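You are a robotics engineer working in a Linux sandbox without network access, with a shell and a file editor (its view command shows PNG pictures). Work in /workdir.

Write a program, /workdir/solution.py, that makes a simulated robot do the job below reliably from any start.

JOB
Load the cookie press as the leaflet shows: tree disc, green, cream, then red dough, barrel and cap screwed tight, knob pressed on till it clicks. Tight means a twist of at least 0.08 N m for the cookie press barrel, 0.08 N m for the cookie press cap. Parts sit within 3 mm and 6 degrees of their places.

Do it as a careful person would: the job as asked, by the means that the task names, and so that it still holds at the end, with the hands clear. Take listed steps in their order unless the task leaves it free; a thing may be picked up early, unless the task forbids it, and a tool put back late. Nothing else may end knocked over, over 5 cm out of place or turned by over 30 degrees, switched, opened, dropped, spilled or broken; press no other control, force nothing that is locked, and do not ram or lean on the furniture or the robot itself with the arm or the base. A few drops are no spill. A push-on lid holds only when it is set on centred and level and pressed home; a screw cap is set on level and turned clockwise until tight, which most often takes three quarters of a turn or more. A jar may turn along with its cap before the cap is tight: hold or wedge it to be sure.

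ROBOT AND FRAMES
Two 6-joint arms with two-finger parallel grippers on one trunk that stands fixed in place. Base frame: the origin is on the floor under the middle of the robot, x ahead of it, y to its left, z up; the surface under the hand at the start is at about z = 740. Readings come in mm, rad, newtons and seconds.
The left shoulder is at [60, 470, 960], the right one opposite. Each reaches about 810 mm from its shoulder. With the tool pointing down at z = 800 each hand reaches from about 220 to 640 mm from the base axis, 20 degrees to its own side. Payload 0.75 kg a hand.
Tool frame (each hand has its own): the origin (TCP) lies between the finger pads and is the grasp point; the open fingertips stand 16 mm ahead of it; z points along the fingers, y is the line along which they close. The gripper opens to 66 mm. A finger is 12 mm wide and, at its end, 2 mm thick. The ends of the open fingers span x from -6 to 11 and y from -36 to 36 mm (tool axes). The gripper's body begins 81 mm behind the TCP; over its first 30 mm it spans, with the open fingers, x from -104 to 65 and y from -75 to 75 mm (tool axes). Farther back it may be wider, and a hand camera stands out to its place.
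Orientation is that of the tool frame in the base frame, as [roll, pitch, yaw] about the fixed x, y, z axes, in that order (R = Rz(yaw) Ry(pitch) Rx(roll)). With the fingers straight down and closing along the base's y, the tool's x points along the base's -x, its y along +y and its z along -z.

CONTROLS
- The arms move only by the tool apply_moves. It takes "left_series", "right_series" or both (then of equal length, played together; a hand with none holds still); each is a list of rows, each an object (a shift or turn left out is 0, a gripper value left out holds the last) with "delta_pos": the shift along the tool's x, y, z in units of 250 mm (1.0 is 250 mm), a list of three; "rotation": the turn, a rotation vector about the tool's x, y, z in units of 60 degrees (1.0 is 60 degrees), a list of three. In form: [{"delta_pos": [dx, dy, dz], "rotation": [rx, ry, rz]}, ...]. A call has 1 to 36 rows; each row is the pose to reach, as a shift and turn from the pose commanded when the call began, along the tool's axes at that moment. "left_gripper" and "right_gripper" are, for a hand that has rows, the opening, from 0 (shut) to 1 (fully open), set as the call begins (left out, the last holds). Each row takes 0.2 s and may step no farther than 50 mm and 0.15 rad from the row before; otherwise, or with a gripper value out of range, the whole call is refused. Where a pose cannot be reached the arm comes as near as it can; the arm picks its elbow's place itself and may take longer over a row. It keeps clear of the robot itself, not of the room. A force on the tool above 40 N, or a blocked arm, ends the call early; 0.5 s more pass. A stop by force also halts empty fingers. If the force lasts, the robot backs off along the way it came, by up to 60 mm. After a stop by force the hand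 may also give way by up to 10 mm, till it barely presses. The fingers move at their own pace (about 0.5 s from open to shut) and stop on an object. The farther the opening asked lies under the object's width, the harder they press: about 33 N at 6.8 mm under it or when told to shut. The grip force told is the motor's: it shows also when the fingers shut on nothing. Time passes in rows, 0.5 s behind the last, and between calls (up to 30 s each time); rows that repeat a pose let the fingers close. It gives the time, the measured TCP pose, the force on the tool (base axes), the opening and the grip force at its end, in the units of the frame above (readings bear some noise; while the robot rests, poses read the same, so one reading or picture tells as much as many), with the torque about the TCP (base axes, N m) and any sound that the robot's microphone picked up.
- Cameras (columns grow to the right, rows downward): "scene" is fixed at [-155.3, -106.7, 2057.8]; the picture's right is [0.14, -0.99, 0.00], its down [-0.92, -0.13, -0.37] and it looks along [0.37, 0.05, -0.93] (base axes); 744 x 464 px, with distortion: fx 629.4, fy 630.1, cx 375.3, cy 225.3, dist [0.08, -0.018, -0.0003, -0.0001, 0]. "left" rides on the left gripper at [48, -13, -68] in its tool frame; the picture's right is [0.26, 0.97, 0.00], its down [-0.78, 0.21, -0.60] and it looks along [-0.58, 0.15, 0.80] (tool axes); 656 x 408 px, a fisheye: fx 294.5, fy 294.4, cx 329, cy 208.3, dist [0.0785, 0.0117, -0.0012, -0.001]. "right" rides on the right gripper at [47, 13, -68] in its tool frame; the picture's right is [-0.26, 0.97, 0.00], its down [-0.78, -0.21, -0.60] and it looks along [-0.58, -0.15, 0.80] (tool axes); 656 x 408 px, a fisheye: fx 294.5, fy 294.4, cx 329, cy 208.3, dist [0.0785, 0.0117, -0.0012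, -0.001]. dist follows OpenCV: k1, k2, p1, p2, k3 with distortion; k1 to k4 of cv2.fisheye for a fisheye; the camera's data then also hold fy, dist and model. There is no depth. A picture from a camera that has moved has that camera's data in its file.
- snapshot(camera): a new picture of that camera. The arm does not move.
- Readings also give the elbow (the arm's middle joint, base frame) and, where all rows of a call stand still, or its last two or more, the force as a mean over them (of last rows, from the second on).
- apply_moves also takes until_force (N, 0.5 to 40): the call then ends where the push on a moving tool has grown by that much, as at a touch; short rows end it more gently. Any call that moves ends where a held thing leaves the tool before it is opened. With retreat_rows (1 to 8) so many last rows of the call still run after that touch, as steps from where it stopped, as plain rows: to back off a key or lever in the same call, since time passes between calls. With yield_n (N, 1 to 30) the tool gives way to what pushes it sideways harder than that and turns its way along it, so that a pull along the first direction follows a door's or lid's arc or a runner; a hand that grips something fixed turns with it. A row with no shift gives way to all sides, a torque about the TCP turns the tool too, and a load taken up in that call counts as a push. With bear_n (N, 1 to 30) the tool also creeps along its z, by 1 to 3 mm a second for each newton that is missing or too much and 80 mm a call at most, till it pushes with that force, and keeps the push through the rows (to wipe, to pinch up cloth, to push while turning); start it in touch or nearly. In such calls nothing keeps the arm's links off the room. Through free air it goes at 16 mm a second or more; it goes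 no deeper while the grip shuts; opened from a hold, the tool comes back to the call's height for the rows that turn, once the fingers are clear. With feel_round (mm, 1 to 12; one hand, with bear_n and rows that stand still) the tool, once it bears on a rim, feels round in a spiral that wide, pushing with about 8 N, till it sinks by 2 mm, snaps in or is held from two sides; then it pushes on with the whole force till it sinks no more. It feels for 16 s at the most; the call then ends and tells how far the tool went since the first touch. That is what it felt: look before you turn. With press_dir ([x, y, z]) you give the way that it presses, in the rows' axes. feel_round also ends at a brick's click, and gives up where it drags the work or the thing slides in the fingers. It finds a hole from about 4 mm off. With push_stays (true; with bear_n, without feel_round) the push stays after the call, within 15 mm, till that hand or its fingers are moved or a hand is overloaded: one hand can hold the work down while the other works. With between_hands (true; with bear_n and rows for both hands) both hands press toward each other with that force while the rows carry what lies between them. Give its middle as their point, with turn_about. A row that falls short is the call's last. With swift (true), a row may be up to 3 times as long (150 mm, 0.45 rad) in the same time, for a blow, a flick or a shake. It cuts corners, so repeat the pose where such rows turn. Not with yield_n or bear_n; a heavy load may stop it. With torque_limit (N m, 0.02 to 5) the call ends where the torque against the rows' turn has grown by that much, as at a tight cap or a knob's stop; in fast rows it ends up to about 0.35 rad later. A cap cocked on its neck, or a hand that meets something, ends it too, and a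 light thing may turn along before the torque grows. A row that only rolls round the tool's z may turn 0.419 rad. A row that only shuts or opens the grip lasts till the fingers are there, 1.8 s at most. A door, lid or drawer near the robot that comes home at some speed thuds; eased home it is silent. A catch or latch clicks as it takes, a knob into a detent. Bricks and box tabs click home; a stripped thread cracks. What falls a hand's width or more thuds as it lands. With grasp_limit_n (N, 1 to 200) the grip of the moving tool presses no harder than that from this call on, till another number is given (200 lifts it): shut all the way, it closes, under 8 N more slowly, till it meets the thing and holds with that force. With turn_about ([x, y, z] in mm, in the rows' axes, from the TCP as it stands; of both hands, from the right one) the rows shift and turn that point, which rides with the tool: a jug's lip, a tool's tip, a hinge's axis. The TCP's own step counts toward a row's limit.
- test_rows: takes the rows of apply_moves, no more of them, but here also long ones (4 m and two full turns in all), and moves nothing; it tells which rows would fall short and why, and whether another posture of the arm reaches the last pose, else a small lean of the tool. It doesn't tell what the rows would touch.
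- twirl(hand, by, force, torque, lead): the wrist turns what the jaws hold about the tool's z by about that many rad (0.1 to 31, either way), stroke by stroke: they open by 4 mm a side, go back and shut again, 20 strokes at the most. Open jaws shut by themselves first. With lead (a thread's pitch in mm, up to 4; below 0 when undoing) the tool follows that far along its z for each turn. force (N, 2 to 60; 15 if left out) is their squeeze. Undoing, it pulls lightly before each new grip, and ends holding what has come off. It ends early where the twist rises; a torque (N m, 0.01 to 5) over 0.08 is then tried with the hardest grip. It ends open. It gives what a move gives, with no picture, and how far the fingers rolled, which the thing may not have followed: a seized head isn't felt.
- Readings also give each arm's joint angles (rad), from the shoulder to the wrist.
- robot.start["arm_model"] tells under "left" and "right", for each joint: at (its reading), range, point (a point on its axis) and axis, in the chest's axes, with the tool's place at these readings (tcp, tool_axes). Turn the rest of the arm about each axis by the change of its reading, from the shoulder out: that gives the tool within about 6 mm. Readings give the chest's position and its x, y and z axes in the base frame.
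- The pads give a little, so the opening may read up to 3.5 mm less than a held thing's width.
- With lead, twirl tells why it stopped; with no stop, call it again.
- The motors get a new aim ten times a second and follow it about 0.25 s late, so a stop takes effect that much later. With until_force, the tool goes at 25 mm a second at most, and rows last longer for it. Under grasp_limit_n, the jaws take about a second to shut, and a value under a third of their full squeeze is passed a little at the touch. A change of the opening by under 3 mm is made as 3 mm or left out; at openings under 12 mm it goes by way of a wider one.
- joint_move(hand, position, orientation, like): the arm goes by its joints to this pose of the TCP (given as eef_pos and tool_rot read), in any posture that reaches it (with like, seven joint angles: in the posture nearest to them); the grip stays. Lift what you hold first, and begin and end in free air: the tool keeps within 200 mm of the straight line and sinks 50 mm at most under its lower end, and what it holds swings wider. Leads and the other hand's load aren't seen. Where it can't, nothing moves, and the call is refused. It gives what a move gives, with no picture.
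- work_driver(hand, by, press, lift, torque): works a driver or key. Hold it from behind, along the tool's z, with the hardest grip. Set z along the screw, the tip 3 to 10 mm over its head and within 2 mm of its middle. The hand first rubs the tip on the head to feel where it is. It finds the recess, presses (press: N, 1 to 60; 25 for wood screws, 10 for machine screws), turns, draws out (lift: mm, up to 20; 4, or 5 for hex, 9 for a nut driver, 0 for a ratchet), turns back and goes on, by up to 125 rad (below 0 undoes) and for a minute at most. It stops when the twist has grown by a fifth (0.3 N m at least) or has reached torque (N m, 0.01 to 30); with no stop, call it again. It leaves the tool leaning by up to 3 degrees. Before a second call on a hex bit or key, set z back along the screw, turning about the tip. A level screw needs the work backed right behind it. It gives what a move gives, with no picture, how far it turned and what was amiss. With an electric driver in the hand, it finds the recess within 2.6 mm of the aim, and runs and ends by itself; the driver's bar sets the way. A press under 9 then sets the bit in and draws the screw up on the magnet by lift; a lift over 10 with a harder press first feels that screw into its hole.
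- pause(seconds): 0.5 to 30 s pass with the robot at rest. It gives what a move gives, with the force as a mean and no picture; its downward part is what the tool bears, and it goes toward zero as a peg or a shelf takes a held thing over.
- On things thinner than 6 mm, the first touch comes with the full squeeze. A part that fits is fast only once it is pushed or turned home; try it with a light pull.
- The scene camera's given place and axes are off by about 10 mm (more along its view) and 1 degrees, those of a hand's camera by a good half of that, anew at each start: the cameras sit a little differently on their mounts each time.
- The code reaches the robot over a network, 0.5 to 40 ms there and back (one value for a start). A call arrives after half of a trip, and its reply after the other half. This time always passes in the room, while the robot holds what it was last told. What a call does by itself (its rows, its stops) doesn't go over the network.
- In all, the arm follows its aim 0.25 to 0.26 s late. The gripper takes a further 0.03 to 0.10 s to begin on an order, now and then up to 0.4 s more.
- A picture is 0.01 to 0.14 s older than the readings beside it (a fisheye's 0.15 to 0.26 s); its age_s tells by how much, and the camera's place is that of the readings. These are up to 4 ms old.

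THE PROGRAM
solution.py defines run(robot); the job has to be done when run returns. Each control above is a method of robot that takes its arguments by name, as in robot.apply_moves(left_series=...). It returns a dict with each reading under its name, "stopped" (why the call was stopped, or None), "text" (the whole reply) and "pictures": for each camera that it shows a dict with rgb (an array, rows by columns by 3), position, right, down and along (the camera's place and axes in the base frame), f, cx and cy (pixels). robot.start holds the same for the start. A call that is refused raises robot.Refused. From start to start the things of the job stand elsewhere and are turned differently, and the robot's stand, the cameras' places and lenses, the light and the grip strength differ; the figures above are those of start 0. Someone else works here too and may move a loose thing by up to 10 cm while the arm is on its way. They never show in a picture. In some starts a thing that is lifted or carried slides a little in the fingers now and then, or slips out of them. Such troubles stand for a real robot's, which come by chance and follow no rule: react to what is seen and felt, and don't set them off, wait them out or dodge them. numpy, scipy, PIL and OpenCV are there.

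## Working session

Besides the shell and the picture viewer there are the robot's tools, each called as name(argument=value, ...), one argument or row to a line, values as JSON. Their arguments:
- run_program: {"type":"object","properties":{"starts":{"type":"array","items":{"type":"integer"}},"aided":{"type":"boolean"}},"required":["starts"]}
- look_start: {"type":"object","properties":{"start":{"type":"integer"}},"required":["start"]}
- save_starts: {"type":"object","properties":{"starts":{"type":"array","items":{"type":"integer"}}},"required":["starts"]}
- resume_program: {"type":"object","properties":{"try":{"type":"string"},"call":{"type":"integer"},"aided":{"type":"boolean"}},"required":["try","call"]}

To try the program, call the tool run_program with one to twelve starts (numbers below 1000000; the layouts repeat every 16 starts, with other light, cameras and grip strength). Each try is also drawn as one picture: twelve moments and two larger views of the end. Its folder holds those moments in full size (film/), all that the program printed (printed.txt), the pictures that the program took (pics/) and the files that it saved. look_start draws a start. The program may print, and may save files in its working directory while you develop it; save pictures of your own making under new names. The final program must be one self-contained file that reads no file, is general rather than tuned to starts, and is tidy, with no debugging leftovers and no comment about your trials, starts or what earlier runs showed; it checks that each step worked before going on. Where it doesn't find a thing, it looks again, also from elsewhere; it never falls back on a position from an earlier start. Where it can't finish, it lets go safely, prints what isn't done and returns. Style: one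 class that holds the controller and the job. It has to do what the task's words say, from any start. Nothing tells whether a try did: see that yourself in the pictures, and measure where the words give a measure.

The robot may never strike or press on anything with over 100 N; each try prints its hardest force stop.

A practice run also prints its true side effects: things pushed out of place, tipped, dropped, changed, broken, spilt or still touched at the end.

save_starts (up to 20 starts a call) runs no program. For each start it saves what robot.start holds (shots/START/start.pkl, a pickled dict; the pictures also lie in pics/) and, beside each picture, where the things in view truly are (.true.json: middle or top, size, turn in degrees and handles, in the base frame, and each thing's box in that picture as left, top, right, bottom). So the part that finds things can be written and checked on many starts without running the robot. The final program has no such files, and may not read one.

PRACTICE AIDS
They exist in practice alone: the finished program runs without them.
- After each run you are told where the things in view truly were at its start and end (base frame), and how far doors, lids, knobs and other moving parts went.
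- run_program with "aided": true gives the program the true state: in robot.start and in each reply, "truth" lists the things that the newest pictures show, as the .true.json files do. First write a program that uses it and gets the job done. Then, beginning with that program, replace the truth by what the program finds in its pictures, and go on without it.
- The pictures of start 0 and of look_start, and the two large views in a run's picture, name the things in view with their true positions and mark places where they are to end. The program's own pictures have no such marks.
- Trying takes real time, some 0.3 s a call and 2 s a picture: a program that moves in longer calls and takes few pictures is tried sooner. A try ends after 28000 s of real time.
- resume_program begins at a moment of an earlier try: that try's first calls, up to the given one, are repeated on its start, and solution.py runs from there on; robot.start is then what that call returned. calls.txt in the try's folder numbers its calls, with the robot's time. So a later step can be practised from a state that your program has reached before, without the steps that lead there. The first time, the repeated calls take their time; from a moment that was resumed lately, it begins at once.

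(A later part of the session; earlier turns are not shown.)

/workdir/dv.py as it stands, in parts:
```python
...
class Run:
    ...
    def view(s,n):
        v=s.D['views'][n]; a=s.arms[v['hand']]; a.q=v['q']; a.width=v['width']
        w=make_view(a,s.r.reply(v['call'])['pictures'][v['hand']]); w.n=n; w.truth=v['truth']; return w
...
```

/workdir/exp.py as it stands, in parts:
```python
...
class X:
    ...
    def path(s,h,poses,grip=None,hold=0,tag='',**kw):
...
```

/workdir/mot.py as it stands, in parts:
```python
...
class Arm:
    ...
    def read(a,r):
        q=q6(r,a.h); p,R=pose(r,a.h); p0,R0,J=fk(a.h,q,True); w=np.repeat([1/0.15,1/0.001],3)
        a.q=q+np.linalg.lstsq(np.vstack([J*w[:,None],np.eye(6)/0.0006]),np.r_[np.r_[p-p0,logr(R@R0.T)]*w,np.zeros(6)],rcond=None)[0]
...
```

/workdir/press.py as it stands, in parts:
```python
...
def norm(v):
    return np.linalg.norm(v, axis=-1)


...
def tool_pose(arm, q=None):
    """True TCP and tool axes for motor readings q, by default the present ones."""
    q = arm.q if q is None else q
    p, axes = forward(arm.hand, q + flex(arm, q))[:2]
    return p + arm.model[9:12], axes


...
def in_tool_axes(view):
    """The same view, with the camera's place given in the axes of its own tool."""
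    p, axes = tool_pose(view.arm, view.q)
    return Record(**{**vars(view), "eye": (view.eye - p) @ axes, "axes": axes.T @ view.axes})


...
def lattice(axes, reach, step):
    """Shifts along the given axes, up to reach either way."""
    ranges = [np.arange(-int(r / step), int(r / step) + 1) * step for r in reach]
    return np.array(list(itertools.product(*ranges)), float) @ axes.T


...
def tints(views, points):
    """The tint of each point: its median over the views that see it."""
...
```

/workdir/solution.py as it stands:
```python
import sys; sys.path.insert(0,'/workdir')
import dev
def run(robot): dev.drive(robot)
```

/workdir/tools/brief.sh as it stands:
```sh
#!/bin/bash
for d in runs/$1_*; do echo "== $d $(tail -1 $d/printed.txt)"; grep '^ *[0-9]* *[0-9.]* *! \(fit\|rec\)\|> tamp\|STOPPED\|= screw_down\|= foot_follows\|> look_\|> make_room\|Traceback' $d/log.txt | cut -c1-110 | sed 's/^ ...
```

run_program(
  starts=[172,166,167,168,169,170,171,173,174,175,176,177],
  aided=true,
)

```text
start 172: the program ran to its end; ended at 1461 s after 748 calls; force stops 0; side effects: none; picture: runs/059_start172/film.png
truly, at the start (base frame, mm): cookie press foot middle [340.0, -17.0, 764.0], turned 153.0 degrees; tree disc middle [285.0, 195.0, 761.0], turned -50.0 degrees; chilled green dough middle [377.0, -244.0, 764.0], turned -1.0 degrees; chilled cream dough middle [222.0, -334.0, 764.0], turned 57.0 degrees; chilled red dough middle [341.0, -409.0, 764.0], turned -5.0 degrees; cookie press plunger middle [480.0, -122.0, 800.0], turned 98.0 degrees; cookie press barrel middle [485.0, -20.0, 772.0], turned 67.0 degrees; cookie press cap middle [504.0, -388.0, 763.0], turned 93.0 degrees; cookie press knob middle [383.0, 274.0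, 764.0], turned -50.0 degrees; flower disc middle [285.0, 110.0, 761.0], turned -50.0 degrees; blue work board middle [355.0, -50.0, 750.0], turned -90.0 degrees; star disc middle [285.0, 280.0, 761.0], turned -50.0 degrees; cookie press leaflet middle [662.0, -56.0, 873.0], turned -86.0 degrees
truly, at the end (base frame, mm): cookie press foot middle [296.0, -99.0, 764.0], turned 48.0 degrees; chilled green dough middle [296.0, -99.0, 778.0], turned -90.0 degrees; chilled cream dough middle [295.0, -98.0, 806.0], turned -53.0 degrees; chilled red dough middle [296.0, -100.0, 834.0], turned -158.0 degrees; cookie press plunger middle [296.0, -99.0, 898.0], turned -136.0 degrees; cookie press barrel middle [296.0, -99.0, 827.0], turned 151.0 degrees; cookie press cap middle [296.0, -99.0, 890.0], turned 113.0 degrees; cookie press knob middle [296.0, -99.0, 950.0], turned 163.0 degrees; star disc middle [285.0, 280.0, 761.0], turned -50.0 degrees
The cookie press is loaded.
1461.0 real 1790

start 166: the program ran to its end; ended at 1253 s after 658 calls; force stops 0; side effects: none; picture: runs/059_start166/film.png
truly, at the start (base frame, mm): cookie press foot middle [556.0, -15.0, 764.0], turned -56.0 degrees; tree disc middle [481.0, 259.0, 761.0], turned -50.0 degrees; chilled green dough middle [396.0, -372.0, 764.0], turned 73.0 degrees; chilled cream dough middle [577.0, -272.0, 764.0], turned -4.0 degrees; chilled red dough middle [452.0, -105.0, 764.0], turned 127.0 degrees; cookie press plunger middle [611.0, -185.0, 800.0], turned 151.0 degrees; cookie press barrel middle [668.0, 265.0, 772.0], turned -1.0 degrees; cookie press cap middle [608.0, -340.0, 763.0], turned -86.0 degrees; cookie press knob middle [625.0, 350.0, 764.0],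 turned 96.0 degrees; flower disc middle [480.0, 174.0, 761.0], turned -50.0 degrees; star disc middle [481.0, 344.0, 761.0], turned -50.0 degrees; blue work board middle [549.0, 14.0, 750.0], turned -90.0 degrees
truly, at the end (base frame, mm): cookie press foot middle [429.0, -171.0, 764.0], turned 161.0 degrees; tree disc middle [430.0, -171.0, 762.0], turned 150.0 degrees; chilled green dough middle [429.0, -172.0, 778.0], turned 6.0 degrees; chilled cream dough middle [429.0, -171.0, 806.0], turned 112.0 degrees; chilled red dough middle [430.0, -171.0, 834.0], turned -137.0 degrees; cookie press plunger middle [429.0, -172.0, 898.0], turned 104.0 degrees; cookie press barrel middle [429.0, -171.0, 827.0], turned 51.0 degrees; cookie press cap middle [429.0, -171.0, 890.0], turned -42.0 degrees; cookie press knob middle [429.0, -172.0, 950.0], turned -144.0 degrees; star disc middle [481.0, 344.0, 761.0], turned -50.0 degrees
The cookie press is loaded.
1253.1 real 1768

start 167: the program ran to its end; ended at 1120 s after 594 calls; force stops 0; side effects: none; picture: runs/059_start167/film.png
truly, at the start (base frame, mm): cookie press foot middle [343.0, -5.0, 764.0], turned -112.0 degrees; tree disc middle [335.0, 224.0, 761.0], turned -50.0 degrees; chilled green dough middle [386.0, -258.0, 764.0], turned 16.0 degrees; chilled cream dough middle [252.0, -285.0, 764.0], turned 116.0 degrees; chilled red dough middle [326.0, -360.0, 764.0], turned 61.0 degrees; cookie press plunger middle [473.0, -334.0, 800.0], turned 105.0 degrees; cookie press barrel middle [547.0, 265.0, 772.0], turned 58.0 degrees; cookie press cap middle [488.0, -262.0, 763.0], turned -153.0 degrees; cookie press knob middle [497.0, 357.0, 764.0], turned -38.0 degrees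; flower disc middle [335.0, 139.0, 761.0], turned -50.0 degrees; blue work board middle [405.0, -20.0, 750.0], turned -90.0 degrees; star disc middle [335.0, 309.0, 761.0], turned -50.0 degrees; cookie press leaflet middle [735.0, -72.0, 873.0], turned -83.0 degrees
truly, at the end (base frame, mm): cookie press foot middle [310.0, -83.0, 764.0], turned 45.0 degrees; chilled green dough middle [309.0, -84.0, 778.0], turned -48.0 degrees; chilled cream dough middle [310.0, -82.0, 806.0], turned 65.0 degrees; chilled red dough middle [311.0, -84.0, 834.0], turned 4.0 degrees; cookie press plunger middle [310.0, -83.0, 898.0], turned 51.0 degrees; cookie press barrel middle [310.0, -83.0, 827.0], turned 50.0 degrees; cookie press cap middle [310.0, -83.0, 890.0], turned 155.0 degrees; cookie press knob middle [310.0, -83.0, 950.0], turned 179.0 degrees; star disc middle [334.0, 309.0, 761.0], turned -50.0 degrees; flower disc middle [335.0, 139.0, 761.0], turned -50.0 degrees
The cookie press is loaded.
1120.3 real 1488

start 168: the program ran to its end; ended at 1151 s after 621 calls; force stops 0; side effects: none; picture: runs/059_start168/film.png
truly, at the start (base frame, mm): cookie press foot middle [332.0, -131.0, 764.0], turned -153.0 degrees; tree disc middle [338.0, 148.0, 761.0], turned -50.0 degrees; chilled green dough middle [262.0, -471.0, 764.0], turned -85.0 degrees; chilled cream dough middle [453.0, -469.0, 764.0], turned 166.0 degrees; chilled red dough middle [421.0, -190.0, 764.0], turned 83.0 degrees; cookie press plunger middle [558.0, -182.0, 800.0], turned -22.0 degrees; cookie press barrel middle [568.0, 166.0, 772.0], turned 64.0 degrees; cookie press cap middle [515.0, -274.0, 763.0], turned 47.0 degrees; cookie press knob middle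 [513.0, 248.0, 764.0], turned -16.0 degrees; flower disc middle [338.0, 63.0, 761.0], turned -50.0 degrees; star disc middle [337.0, 233.0, 761.0], turned -50.0 degrees; blue work board middle [409.0, -97.0, 750.0], turned -90.0 degrees; cookie press leaflet middle [707.0, -135.0, 873.0], turned -86.0 degrees
truly, at the end (base frame, mm): cookie press foot middle [289.0, -101.0, 764.0], turned -78.0 degrees; chilled green dough middle [290.0, -102.0, 778.0], turned -147.0 degrees; chilled cream dough middle [288.0, -101.0, 806.0], turned 107.0 degrees; chilled red dough middle [290.0, -102.0, 834.0], turned -2.0 degrees; cookie press plunger middle [288.0, -100.0, 898.0], turned 92.0 degrees; cookie press barrel middle [289.0, -101.0, 827.0], turned 81.0 degrees; cookie press cap middle [289.0, -101.0, 890.0], turned -17.0 degrees; cookie press knob middle [288.0, -100.0, 950.0], turned 67.0 degrees; star disc middle [337.0, 233.0, 761.0], turned -50.0 degrees
The cookie press is loaded.
1151.4 real 1502

start 169: the program ran to its end; ended at 1137 s after 602 calls; force stops 0; side effects: none; picture: runs/059_start169/film.png
truly, at the start (base frame, mm): cookie press foot middle [447.0, -76.0, 764.0], turned 46.0 degrees; tree disc middle [371.0, 168.0, 761.0], turned -50.0 degrees; chilled green dough middle [311.0, -67.0, 764.0], turned -112.0 degrees; chilled cream dough middle [423.0, -228.0, 764.0], turned 149.0 degrees; chilled red dough middle [485.0, -357.0, 764.0], turned 78.0 degrees; cookie press plunger middle [511.0, -262.0, 800.0], turned -151.0 degrees; cookie press barrel middle [585.0, -54.0, 772.0], turned -172.0 degrees; cookie press cap middle [560.0, -348.0, 763.0], turned -175.0 degrees; cookie press knob middle [550.0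, 233.0, 764.0], turned -158.0 degrees; flower disc middle [372.0, 83.0, 761.0], turned -50.0 degrees; star disc middle [371.0, 253.0, 761.0], turned -50.0 degrees; blue work board middle [443.0, -77.0, 750.0], turned -90.0 degrees; cookie press leaflet middle [779.0, -53.0, 873.0], turned -101.0 degrees
truly, at the end (base frame, mm): cookie press foot middle [411.0, -99.0, 764.0], turned 108.0 degrees; tree disc middle [412.0, -100.0, 762.0], turned 25.0 degrees; chilled green dough middle [412.0, -100.0, 778.0], turned 27.0 degrees; chilled cream dough middle [412.0, -99.0, 806.0], turned 177.0 degrees; chilled red dough middle [411.0, -100.0, 834.0], turned 6.0 degrees; cookie press plunger middle [410.0, -100.0, 898.0], turned 141.0 degrees; cookie press barrel middle [411.0, -99.0, 827.0], turned -158.0 degrees; cookie press cap middle [411.0, -99.0, 890.0], turned -34.0 degrees; cookie press knob middle [410.0, -100.0, 950.0], turned 53.0 degrees; star disc middle [371.0, 253.0, 761.0], turned -50.0 degrees
The cookie press is loaded.
1136.7 real 1583

start 170: the program ran to its end; ended at 1216 s after 649 calls; force stops 0; side effects: none; picture: runs/059_start170/film.png
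truly, at the start (base frame, mm): cookie press foot middle [589.0, 210.0, 764.0], turned -155.0 degrees; tree disc middle [421.0, 383.0, 761.0], turned -48.0 degrees; chilled green dough middle [398.0, -252.0, 764.0], turned 13.0 degrees; chilled cream dough middle [339.0, -22.0, 764.0], turned -166.0 degrees; chilled red dough middle [455.0, -87.0, 764.0], turned 76.0 degrees; cookie press plunger middle [631.0, 67.0, 800.0], turned -158.0 degrees; cookie press barrel middle [639.0, 445.0, 772.0], turned 148.0 degrees; cookie press cap middle [559.0, -181.0, 763.0], turned -123.0 degrees; cookie press knob middle [573.0, 430.0, 764.0], turned 177.0 degrees; flower disc middle [423.0, 298.0, 761.0], turned -48.0 degrees; star disc middle [418.0, 468.0, 761.0], turned -48.0 degrees; blue work board middle [498.0, 140.0, 750.0], turned -88.0 degrees
truly, at the end (base frame, mm): cookie press foot middle [384.0, -193.0, 764.0], turned 31.0 degrees; chilled green dough middle [384.0, -192.0, 778.0], turned -66.0 degrees; chilled cream dough middle [385.0, -192.0, 806.0], turned -64.0 degrees; chilled red dough middle [384.0, -194.0, 834.0], turned 176.0 degrees; cookie press plunger middle [384.0, -194.0, 898.0], turned 54.0 degrees; cookie press barrel middle [384.0, -193.0, 827.0], turned -13.0 degrees; cookie press cap middle [384.0, -193.0, 890.0], turned -102.0 degrees; cookie press knob middle [384.0, -194.0, 950.0], turned -63.0 degrees; star disc middle [419.0, 468.0, 761.0], turned -48.0 degrees; flower disc middle [423.0, 298.0, 761.0], turned -48.0 degrees
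The cookie press is loaded.
1215.6 real 1595

start 171: the program ran to its end; ended at 956 s after 515 calls; force stops 0; side effects: none; picture: runs/059_start171/film.png
truly, at the start (base frame, mm): cookie press foot middle [333.0, 47.0, 764.0], turned 103.0 degrees; tree disc middle [285.0, 245.0, 761.0], turned -50.0 degrees; chilled green dough middle [344.0, -299.0, 764.0], turned -24.0 degrees; chilled cream dough middle [236.0, -2.0, 764.0], turned 25.0 degrees; chilled red dough middle [340.0, -90.0, 764.0], turned -118.0 degrees; cookie press plunger middle [419.0, -351.0, 800.0], turned 86.0 degrees; cookie press barrel middle [499.0, 69.0, 772.0], turned 160.0 degrees; cookie press cap middle [494.0, -77.0, 763.0], turned 118.0 degrees; cookie press knob middle [470.0, 356.0, 764.0], turned -177.0 degrees; flower disc middle [285.0, 160.0, 761.0], turned -50.0 degrees; blue work board middle [355.0, 0.0, 750.0], turned -90.0 degrees; star disc middle [285.0, 330.0, 761.0], turned -50.0 degrees; cookie press leaflet middle [662.0, 54.0, 873.0], turned -87.0 degrees
truly, at the end (base frame, mm): cookie press foot middle [407.0, -173.0, 764.0], turned 22.0 degrees; chilled green dough middle [407.0, -172.0, 778.0], turned 8.0 degrees; chilled cream dough middle [407.0, -172.0, 806.0], turned -49.0 degrees; chilled red dough middle [407.0, -173.0, 834.0], turned 32.0 degrees; cookie press plunger middle [407.0, -174.0, 898.0], turned 10.0 degrees; cookie press barrel middle [407.0, -173.0, 827.0], turned -147.0 degrees; cookie press cap middle [407.0, -173.0, 890.0], turned -10.0 degrees; cookie press knob middle [407.0, -174.0, 950.0], turned 114.0 degrees; star disc middle [285.0, 330.0, 761.0], turned -50.0 degrees; flower disc middle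 [285.0, 160.0, 761.0], turned -50.0 degrees
The cookie press is loaded.
955.7 real 1335

start 173: the program ran to its end; ended at 1237 s after 668 calls; force stops 0; side effects: none; picture: runs/059_start173/film.png
truly, at the start (base frame, mm): cookie press foot middle [362.0, 20.0, 764.0], turned 38.0 degrees; tree disc middle [328.0, 298.0, 761.0], turned -49.0 degrees; chilled green dough middle [267.0, -125.0, 764.0], turned 118.0 degrees; chilled cream dough middle [321.0, -330.0, 764.0], turned -13.0 degrees; chilled red dough middle [402.0, -355.0, 760.0], turned -40.0 degrees; cookie press plunger middle [466.0, 212.0, 800.0], turned 23.0 degrees; cookie press barrel middle [550.0, 98.0, 772.0], turned -24.0 degrees; cookie press cap middle [468.0, -252.0, 763.0], turned -83.0 degrees; cookie press knob middle [522.0, 378.0, 764.0], turned 144.0 degrees; blue work board middle [402.0, 55.0, 750.0], turned -89.0 degrees; flower disc middle [329.0, 213.0, 761.0], turned -49.0 degrees; star disc middle [326.0, 383.0, 761.0], turned -49.0 degrees; cookie press leaflet middle [736.0, 10.0, 873.0], turned -82.0 degrees
truly, at the end (base frame, mm): cookie press foot middle [403.0, -124.0, 764.0], turned 6.0 degrees; chilled green dough middle [405.0, -123.0, 778.0], turned -14.0 degrees; chilled cream dough middle [403.0, -123.0, 806.0], turned -83.0 degrees; chilled red dough middle [405.0, -124.0, 834.0], turned -23.0 degrees; cookie press plunger middle [403.0, -124.0, 898.0], turned -45.0 degrees; cookie press barrel middle [403.0, -124.0, 827.0], turned 112.0 degrees; cookie press cap middle [403.0, -124.0, 890.0], turned -154.0 degrees; cookie press knob middle [403.0, -124.0, 950.0], turned 70.0 degrees; star disc middle [326.0, 383.0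, 761.0], turned -49.0 degrees; flower disc middle [329.0, 213.0, 761.0], turned -49.0 degrees
The cookie press is loaded.
1237.3 real 1612

start 174: the program ran to its end; ended at 1016 s after 548 calls; force stops 0; side effects: none; picture: runs/059_start174/film.png
truly, at the start (base frame, mm): cookie press foot middle [401.0, -5.0, 764.0], turned 116.0 degrees; tree disc middle [381.0, 239.0, 761.0], turned -50.0 degrees; chilled green dough middle [479.0, -221.0, 764.0], turned -6.0 degrees; chilled cream dough middle [417.0, -179.0, 764.0], turned 37.0 degrees; chilled red dough middle [276.0, -167.0, 760.0], turned -117.0 degrees; cookie press plunger middle [602.0, 4.0, 800.0], turned 103.0 degrees; cookie press barrel middle [547.0, 242.0, 772.0], turned -136.0 degrees; cookie press cap middle [576.0, -315.0, 763.0], turned 51.0 degrees; cookie press knob middle [578.0, 332.0, 764.0], turned -71.0 degrees; flower disc middle [381.0, 154.0, 761.0], turned -50.0 degrees; star disc middle [381.0, 324.0, 761.0], turned -50.0 degrees; blue work board middle [452.0, -5.0, 750.0], turned -90.0 degrees
truly, at the end (base frame, mm): cookie press foot middle [326.0, -65.0, 764.0], turned -4.0 degrees; chilled green dough middle [325.0, -66.0, 778.0], turned -72.0 degrees; chilled cream dough middle [327.0, -65.0, 806.0], turned -40.0 degrees; chilled red dough middle [326.0, -66.0, 834.0], turned -178.0 degrees; cookie press plunger middle [326.0, -65.0, 898.0], turned 89.0 degrees; cookie press barrel middle [326.0, -65.0, 827.0], turned -93.0 degrees; cookie press cap middle [326.0, -65.0, 890.0], turned 94.0 degrees; cookie press knob middle [326.0, -65.0, 950.0], turned -20.0 degrees; star disc middle [381.0, 324.0, 761.0], turned -50.0 degrees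; flower disc middle [381.0, 154.0, 761.0], turned -50.0 degrees
The cookie press is loaded.
1015.9 real 1319

start 175: the program ran to its end; ended at 1057 s after 566 calls; force stops 0; side effects: none; picture: runs/059_start175/film.png
truly, at the start (base frame, mm): cookie press foot middle [394.0, 41.0, 764.0], turned 158.0 degrees; tree disc middle [335.0, 295.0, 761.0], turned -50.0 degrees; chilled green dough middle [283.0, 82.0, 764.0], turned 51.0 degrees; chilled cream dough middle [376.0, -65.0, 764.0], turned 6.0 degrees; chilled red dough middle [210.0, -141.0, 758.0], turned 89.0 degrees; cookie press plunger middle [517.0, 85.0, 800.0], turned -68.0 degrees; cookie press barrel middle [525.0, 206.0, 772.0], turned -156.0 degrees; cookie press cap middle [490.0, -67.0, 763.0], turned 89.0 degrees; cookie press knob middle [535.0, 360.0, 764.0], turned -174.0 degrees; blue work board middle [405.0, 50.0, 750.0], turned -90.0 degrees; flower disc middle [335.0, 210.0, 761.0], turned -50.0 degrees; star disc middle [335.0, 380.0, 761.0], turned -50.0 degrees; cookie press leaflet middle [719.0, 78.0, 873.0], turned -85.0 degrees
truly, at the end (base frame, mm): cookie press foot middle [340.0, -220.0, 764.0], turned 5.0 degrees; chilled green dough middle [340.0, -220.0, 778.0], turned -162.0 degrees; chilled cream dough middle [340.0, -222.0, 806.0], turned -76.0 degrees; chilled red dough middle [340.0, -220.0, 834.0], turned 23.0 degrees; cookie press plunger middle [340.0, -221.0, 898.0], turned 163.0 degrees; cookie press barrel middle [340.0, -220.0, 827.0], turned -71.0 degrees; cookie press cap middle [340.0, -220.0, 890.0], turned -35.0 degrees; cookie press knob middle [340.0, -221.0, 950.0], turned 123.0 degrees; star disc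 middle [335.0, 380.0, 761.0], turned -50.0 degrees; flower disc middle [335.0, 210.0, 761.0], turned -50.0 degrees
The cookie press is loaded.
1056.6 real 1377

start 176: the program ran to its end; ended at 1153 s after 611 calls; force stops 0; side effects: none; picture: runs/059_start176/film.png
truly, at the start (base frame, mm): cookie press foot middle [456.0, 67.0, 764.0], turned 44.0 degrees; tree disc middle [284.0, 237.0, 761.0], turned -50.0 degrees; chilled green dough middle [286.0, -287.0, 764.0], turned 69.0 degrees; chilled cream dough middle [223.0, -379.0, 764.0], turned 76.0 degrees; chilled red dough middle [367.0, -135.0, 764.0], turned -33.0 degrees; cookie press plunger middle [502.0, -222.0, 800.0], turned -163.0 degrees; cookie press barrel middle [499.0, 208.0, 772.0], turned 123.0 degrees; cookie press cap middle [447.0, -355.0, 763.0], turned 107.0 degrees; cookie press knob middle [405.0, 321.0, 764.0], turned -21.0 degrees; flower disc middle [285.0, 152.0, 761.0], turned -50.0 degrees; star disc middle [283.0, 322.0, 761.0], turned -50.0 degrees; blue work board middle [356.0, -7.0, 750.0], turned -90.0 degrees
truly, at the end (base frame, mm): cookie press foot middle [292.0, -51.0, 764.0], turned 175.0 degrees; chilled green dough middle [291.0, -50.0, 778.0], turned 1.0 degrees; chilled cream dough middle [291.0, -50.0, 806.0], turned -1.0 degrees; chilled red dough middle [291.0, -50.0, 834.0], turned -130.0 degrees; cookie press plunger middle [291.0, -51.0, 898.0], turned 130.0 degrees; cookie press barrel middle [292.0, -51.0, 827.0], turned 157.0 degrees; cookie press cap middle [292.0, -51.0, 890.0], turned 39.0 degrees; cookie press knob middle [291.0, -51.0, 950.0], turned 35.0 degrees; star disc middle [283.0, 322.0, 761.0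], turned -50.0 degrees; flower disc middle [285.0, 152.0, 761.0], turned -50.0 degrees
The cookie press is loaded.
1153.4 real 1541

start 177: the program ran to its end; ended at 935 s after 510 calls; force stops 0; side effects: none; picture: runs/059_start177/film.png
truly, at the start (base frame, mm): cookie press foot middle [541.0, -127.0, 764.0], turned -162.0 degrees; tree disc middle [385.0, 145.0, 761.0], turned -50.0 degrees; chilled green dough middle [489.0, -477.0, 764.0], turned 46.0 degrees; chilled cream dough middle [448.0, -218.0, 764.0], turned 7.0 degrees; chilled red dough middle [362.0, -213.0, 764.0], turned -130.0 degrees; cookie press plunger middle [511.0, -226.0, 800.0], turned 125.0 degrees; cookie press barrel middle [579.0, 38.0, 772.0], turned -143.0 degrees; cookie press cap middle [552.0, -341.0, 763.0], turned 77.0 degrees; cookie press knob middle [577.0, 189.0, 764.0], turned 23.0 degrees; flower disc middle [385.0, 60.0, 761.0], turned -50.0 degrees; star disc middle [385.0, 230.0, 761.0], turned -50.0 degrees; blue work board middle [455.0, -100.0, 750.0], turned -90.0 degrees
truly, at the end (base frame, mm): cookie press foot middle [334.0, -98.0, 764.0], turned 111.0 degrees; chilled green dough middle [333.0, -98.0, 778.0], turned -7.0 degrees; chilled cream dough middle [333.0, -99.0, 806.0], turned -32.0 degrees; chilled red dough middle [334.0, -98.0, 834.0], turned -113.0 degrees; cookie press plunger middle [333.0, -99.0, 898.0], turned 63.0 degrees; cookie press barrel middle [334.0, -98.0, 827.0], turned -108.0 degrees; cookie press cap middle [334.0, -98.0, 890.0], turned -85.0 degrees; cookie press knob middle [333.0, -99.0, 950.0], turned 159.0 degrees; star disc middle [385.0, 230.0, 761.0], turned -50.0 degrees
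The cookie press is loaded.
934.8 real 1302
```

```bash
cd /workdir; tools/brief.sh 059; cat > /tmp/gerr.py <<'E'
import re,glob,sys,numpy as np
for d in sorted(glob.glob('runs/%s_*'%sys.argv[1])):
    t=None
    for l in open(d+'/log.txt'):
        m=re.search(r'truth in hand \[(.*?)\] tilt (\d+) w (\S+)',l)
        if m: t=np.array(m.group(1).split(),float); w=float(m.group(3))
        m=re.search(r'= gauge (\S+) (\S+) .* lean(\S+) mid \[(.*?)\] m(\S+)',l)
        if m and t is not None:
            e=np.array(m.group(4).split(),float)-t
            if np.hypot(e[0],e[2])>5 and not (t[2]>75 or abs(e[2]+56)<6 or abs(np.linalg.norm(e)-56)<6): print(d[5:],l.split()[0],m.group(1),m.group(2),'w',w,'lean',m.group(3),'true',t,'err',e.round(1),'m',m.group(5))
            t=None
E
python3 /tmp/gerr.py 059
```

```text
== runs/059_start166 1253.1 real 1768
167 = screw_down  -> True|171 = foot_follows  -> False|291 = screw_down  -> True|299 = foot_follows  -> True|568 = screw_down  -> True|

== runs/059_start167 1120.3 real 1488
158 = screw_down  -> True|162 = foot_follows  -> False|282 = screw_down  -> True|290 = foot_follows  -> True|510 = screw_down  -> True|

== runs/059_start168 1151.4 real 1502
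170 = screw_down  -> True|174 = foot_follows  -> False|290 = screw_down  -> True|298 = foot_follows  -> True|387 ! fit_dough red RuntimeError('the red is not where it was')|388 > look_for red|535 = screw_down  -> True|

== runs/059_start169 1136.7 real 1583
165 = screw_down  -> True|169 = foot_follows  -> False|283 = screw_down  -> True|291 = foot_follows  -> True|521 = screw_down  -> True|

== runs/059_start170 1215.6 real 1595
187 = screw_down  -> True|191 = foot_follows  -> False|306 = screw_down  -> True|314 = foot_follows  -> True|566 = screw_down  -> True|

== runs/059_start171 955.7 real 1335
184 = screw_down  -> True|192 = foot_follows  -> True|436 = screw_down  -> True|

== runs/059_start172 1461.0 real 1790
150 = screw_down  -> True|154 = foot_follows  -> False|277 = screw_down  -> True|285 = foot_follows  -> True|326 ! fit_dough green RuntimeError('the green has slid in the fingers')|336 > look_round|457 ! fit_dough red RuntimeError('the red has slid in the fingers')|467 > look_round|661 = screw_down  -> True|

== runs/059_start173 1237.3 real 1612
62 ! fit_disc disc RuntimeError('the foot is not where it was')|63 > look_for foot|207 = screw_down  -> True|211 = foot_follows  -> False|335 = screw_down  -> True|343 = foot_follows  -> True|589 = screw_down  -> True|

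== runs/059_start174 1015.9 real 1319
193 = screw_down  -> True|201 = foot_follows  -> True|466 = screw_down  -> True|

== runs/059_start175 1056.6 real 1377
173 = screw_down  -> True|181 = foot_follows  -> True|489 = screw_down  -> True|

== runs/059_start176 1153.4 real 1541
170 = screw_down  -> True|174 = foot_follows  -> False|292 = screw_down  -> True|300 = foot_follows  -> True|527 = screw_down  -> True|

== runs/059_start177 934.8 real 1302
207 = screw_down  -> True|215 = foot_follows  -> True|424 = screw_down  -> True|

059_start168 222 left [v54] w 45.1 lean -39.8 true [-5.4 -0.1 20.6] err [-4.6  0.4  8.5] m 0.33
059_start169 125 right [v38] w 44.3 lean -59.9 true [-11.4  -0.4  13.1] err [ 7.   0.3 -2.3] m 0.37
059_start172 330 right [v68] w 31.1 lean 2.3 true [ 0.7  0.3 23.6] err [-4.   0.1  3.7] m 0.30
059_start172 461 right [v108] w 31.3 lean 1.0 true [ 2.8 -0.  28. ] err [-4.3  0.2  3.5] m 0.33
```

```bash
cd /workdir; cat > /tmp/t17.py <<'E'
import sys; sys.path.insert(0,'/workdir')
from dv import *
import re
for d in sorted(glob.glob('runs/%s_*'%sys.argv[1])):
    R=Run(d); L=open(d+'/log.txt').read().splitlines(); out=[]
    A=[int(l.split()[0]) for l in L if '> foot_follows' in l]; B=[(int(l.split()[0]),l.split()[-1]) for l in L if '= foot_follows' in l]
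    for a,(b,res) in zip(A,B):
        ns=[i for i,v in enumerate(R.D['views']) if a<=v['call']<=b]
        g=[f for f in R.fits if 'fit_held' in f['who'] and max(f['views'])<ns[0]][-1]['result']
        pts=g.base+lattice(np.eye(3),(45,45,0),1.0); br=[]; V=[R.view(n) for n in ns]
        for v in V:
            r,bl,gr=tints([in_tool_axes(v)],pts).T; br.append((r>.05)&(bl<-.03)&(gr<4.8))
        p0,ax=tool_pose(V[0].arm,V[0].q); dx=(tool_pose(V[1].arm,V[1].q)[0]-p0)@ax
        out.append('%s dx%+.0f %d/%d=%.2f'%(res,dx[0],(br[0]&br[1]).sum(),br[0].sum(),(br[0]&br[1]).sum()/max(br[0].sum(),1)))
    print(d[5:],out)
E
./py /tmp/t17.py 059
```

```text
059_start166 ['False dx+22 3/421=0.01', 'True dx+20 1063/1295=0.82']
059_start167 ['False dx-22 47/479=0.10', 'True dx+21 1095/1258=0.87']
059_start168 ['False dx+22 0/437=0.00', 'True dx+21 1029/1238=0.83']
059_start169 ['False dx+22 0/442=0.00', 'True dx+21 1245/1254=0.99']
059_start170 ['False dx+24 3/443=0.01', 'True dx+22 1276/1279=1.00']
059_start171 ['True dx+21 986/1024=0.96']
059_start172 ['False dx+22 0/480=0.00', 'True dx-21 1115/1163=0.96']
059_start173 ['False dx+22 3/430=0.01', 'True dx+21 1179/1184=1.00']
059_start174 ['True dx+22 1261/1268=0.99']
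059_start175 ['True dx+23 1090/1115=0.98']
059_start176 ['False dx+22 3/439=0.01', 'True dx+22 1135/1163=0.98']
059_start177 ['True dx+21 1249/1264=0.99']
```

```bash
cd /workdir; cp press.py solution.py; awk 'length>120' solution.py | wc -l; grep -n "truth\|open(\|pickle\|start[0-9]" solution.py | head; python3 -m pyflakes solution.py 2>/dev/null | head; diff /tmp/final_054.py solution.py | grep '^[<>]' | wc -l
```

```text
0
68
```

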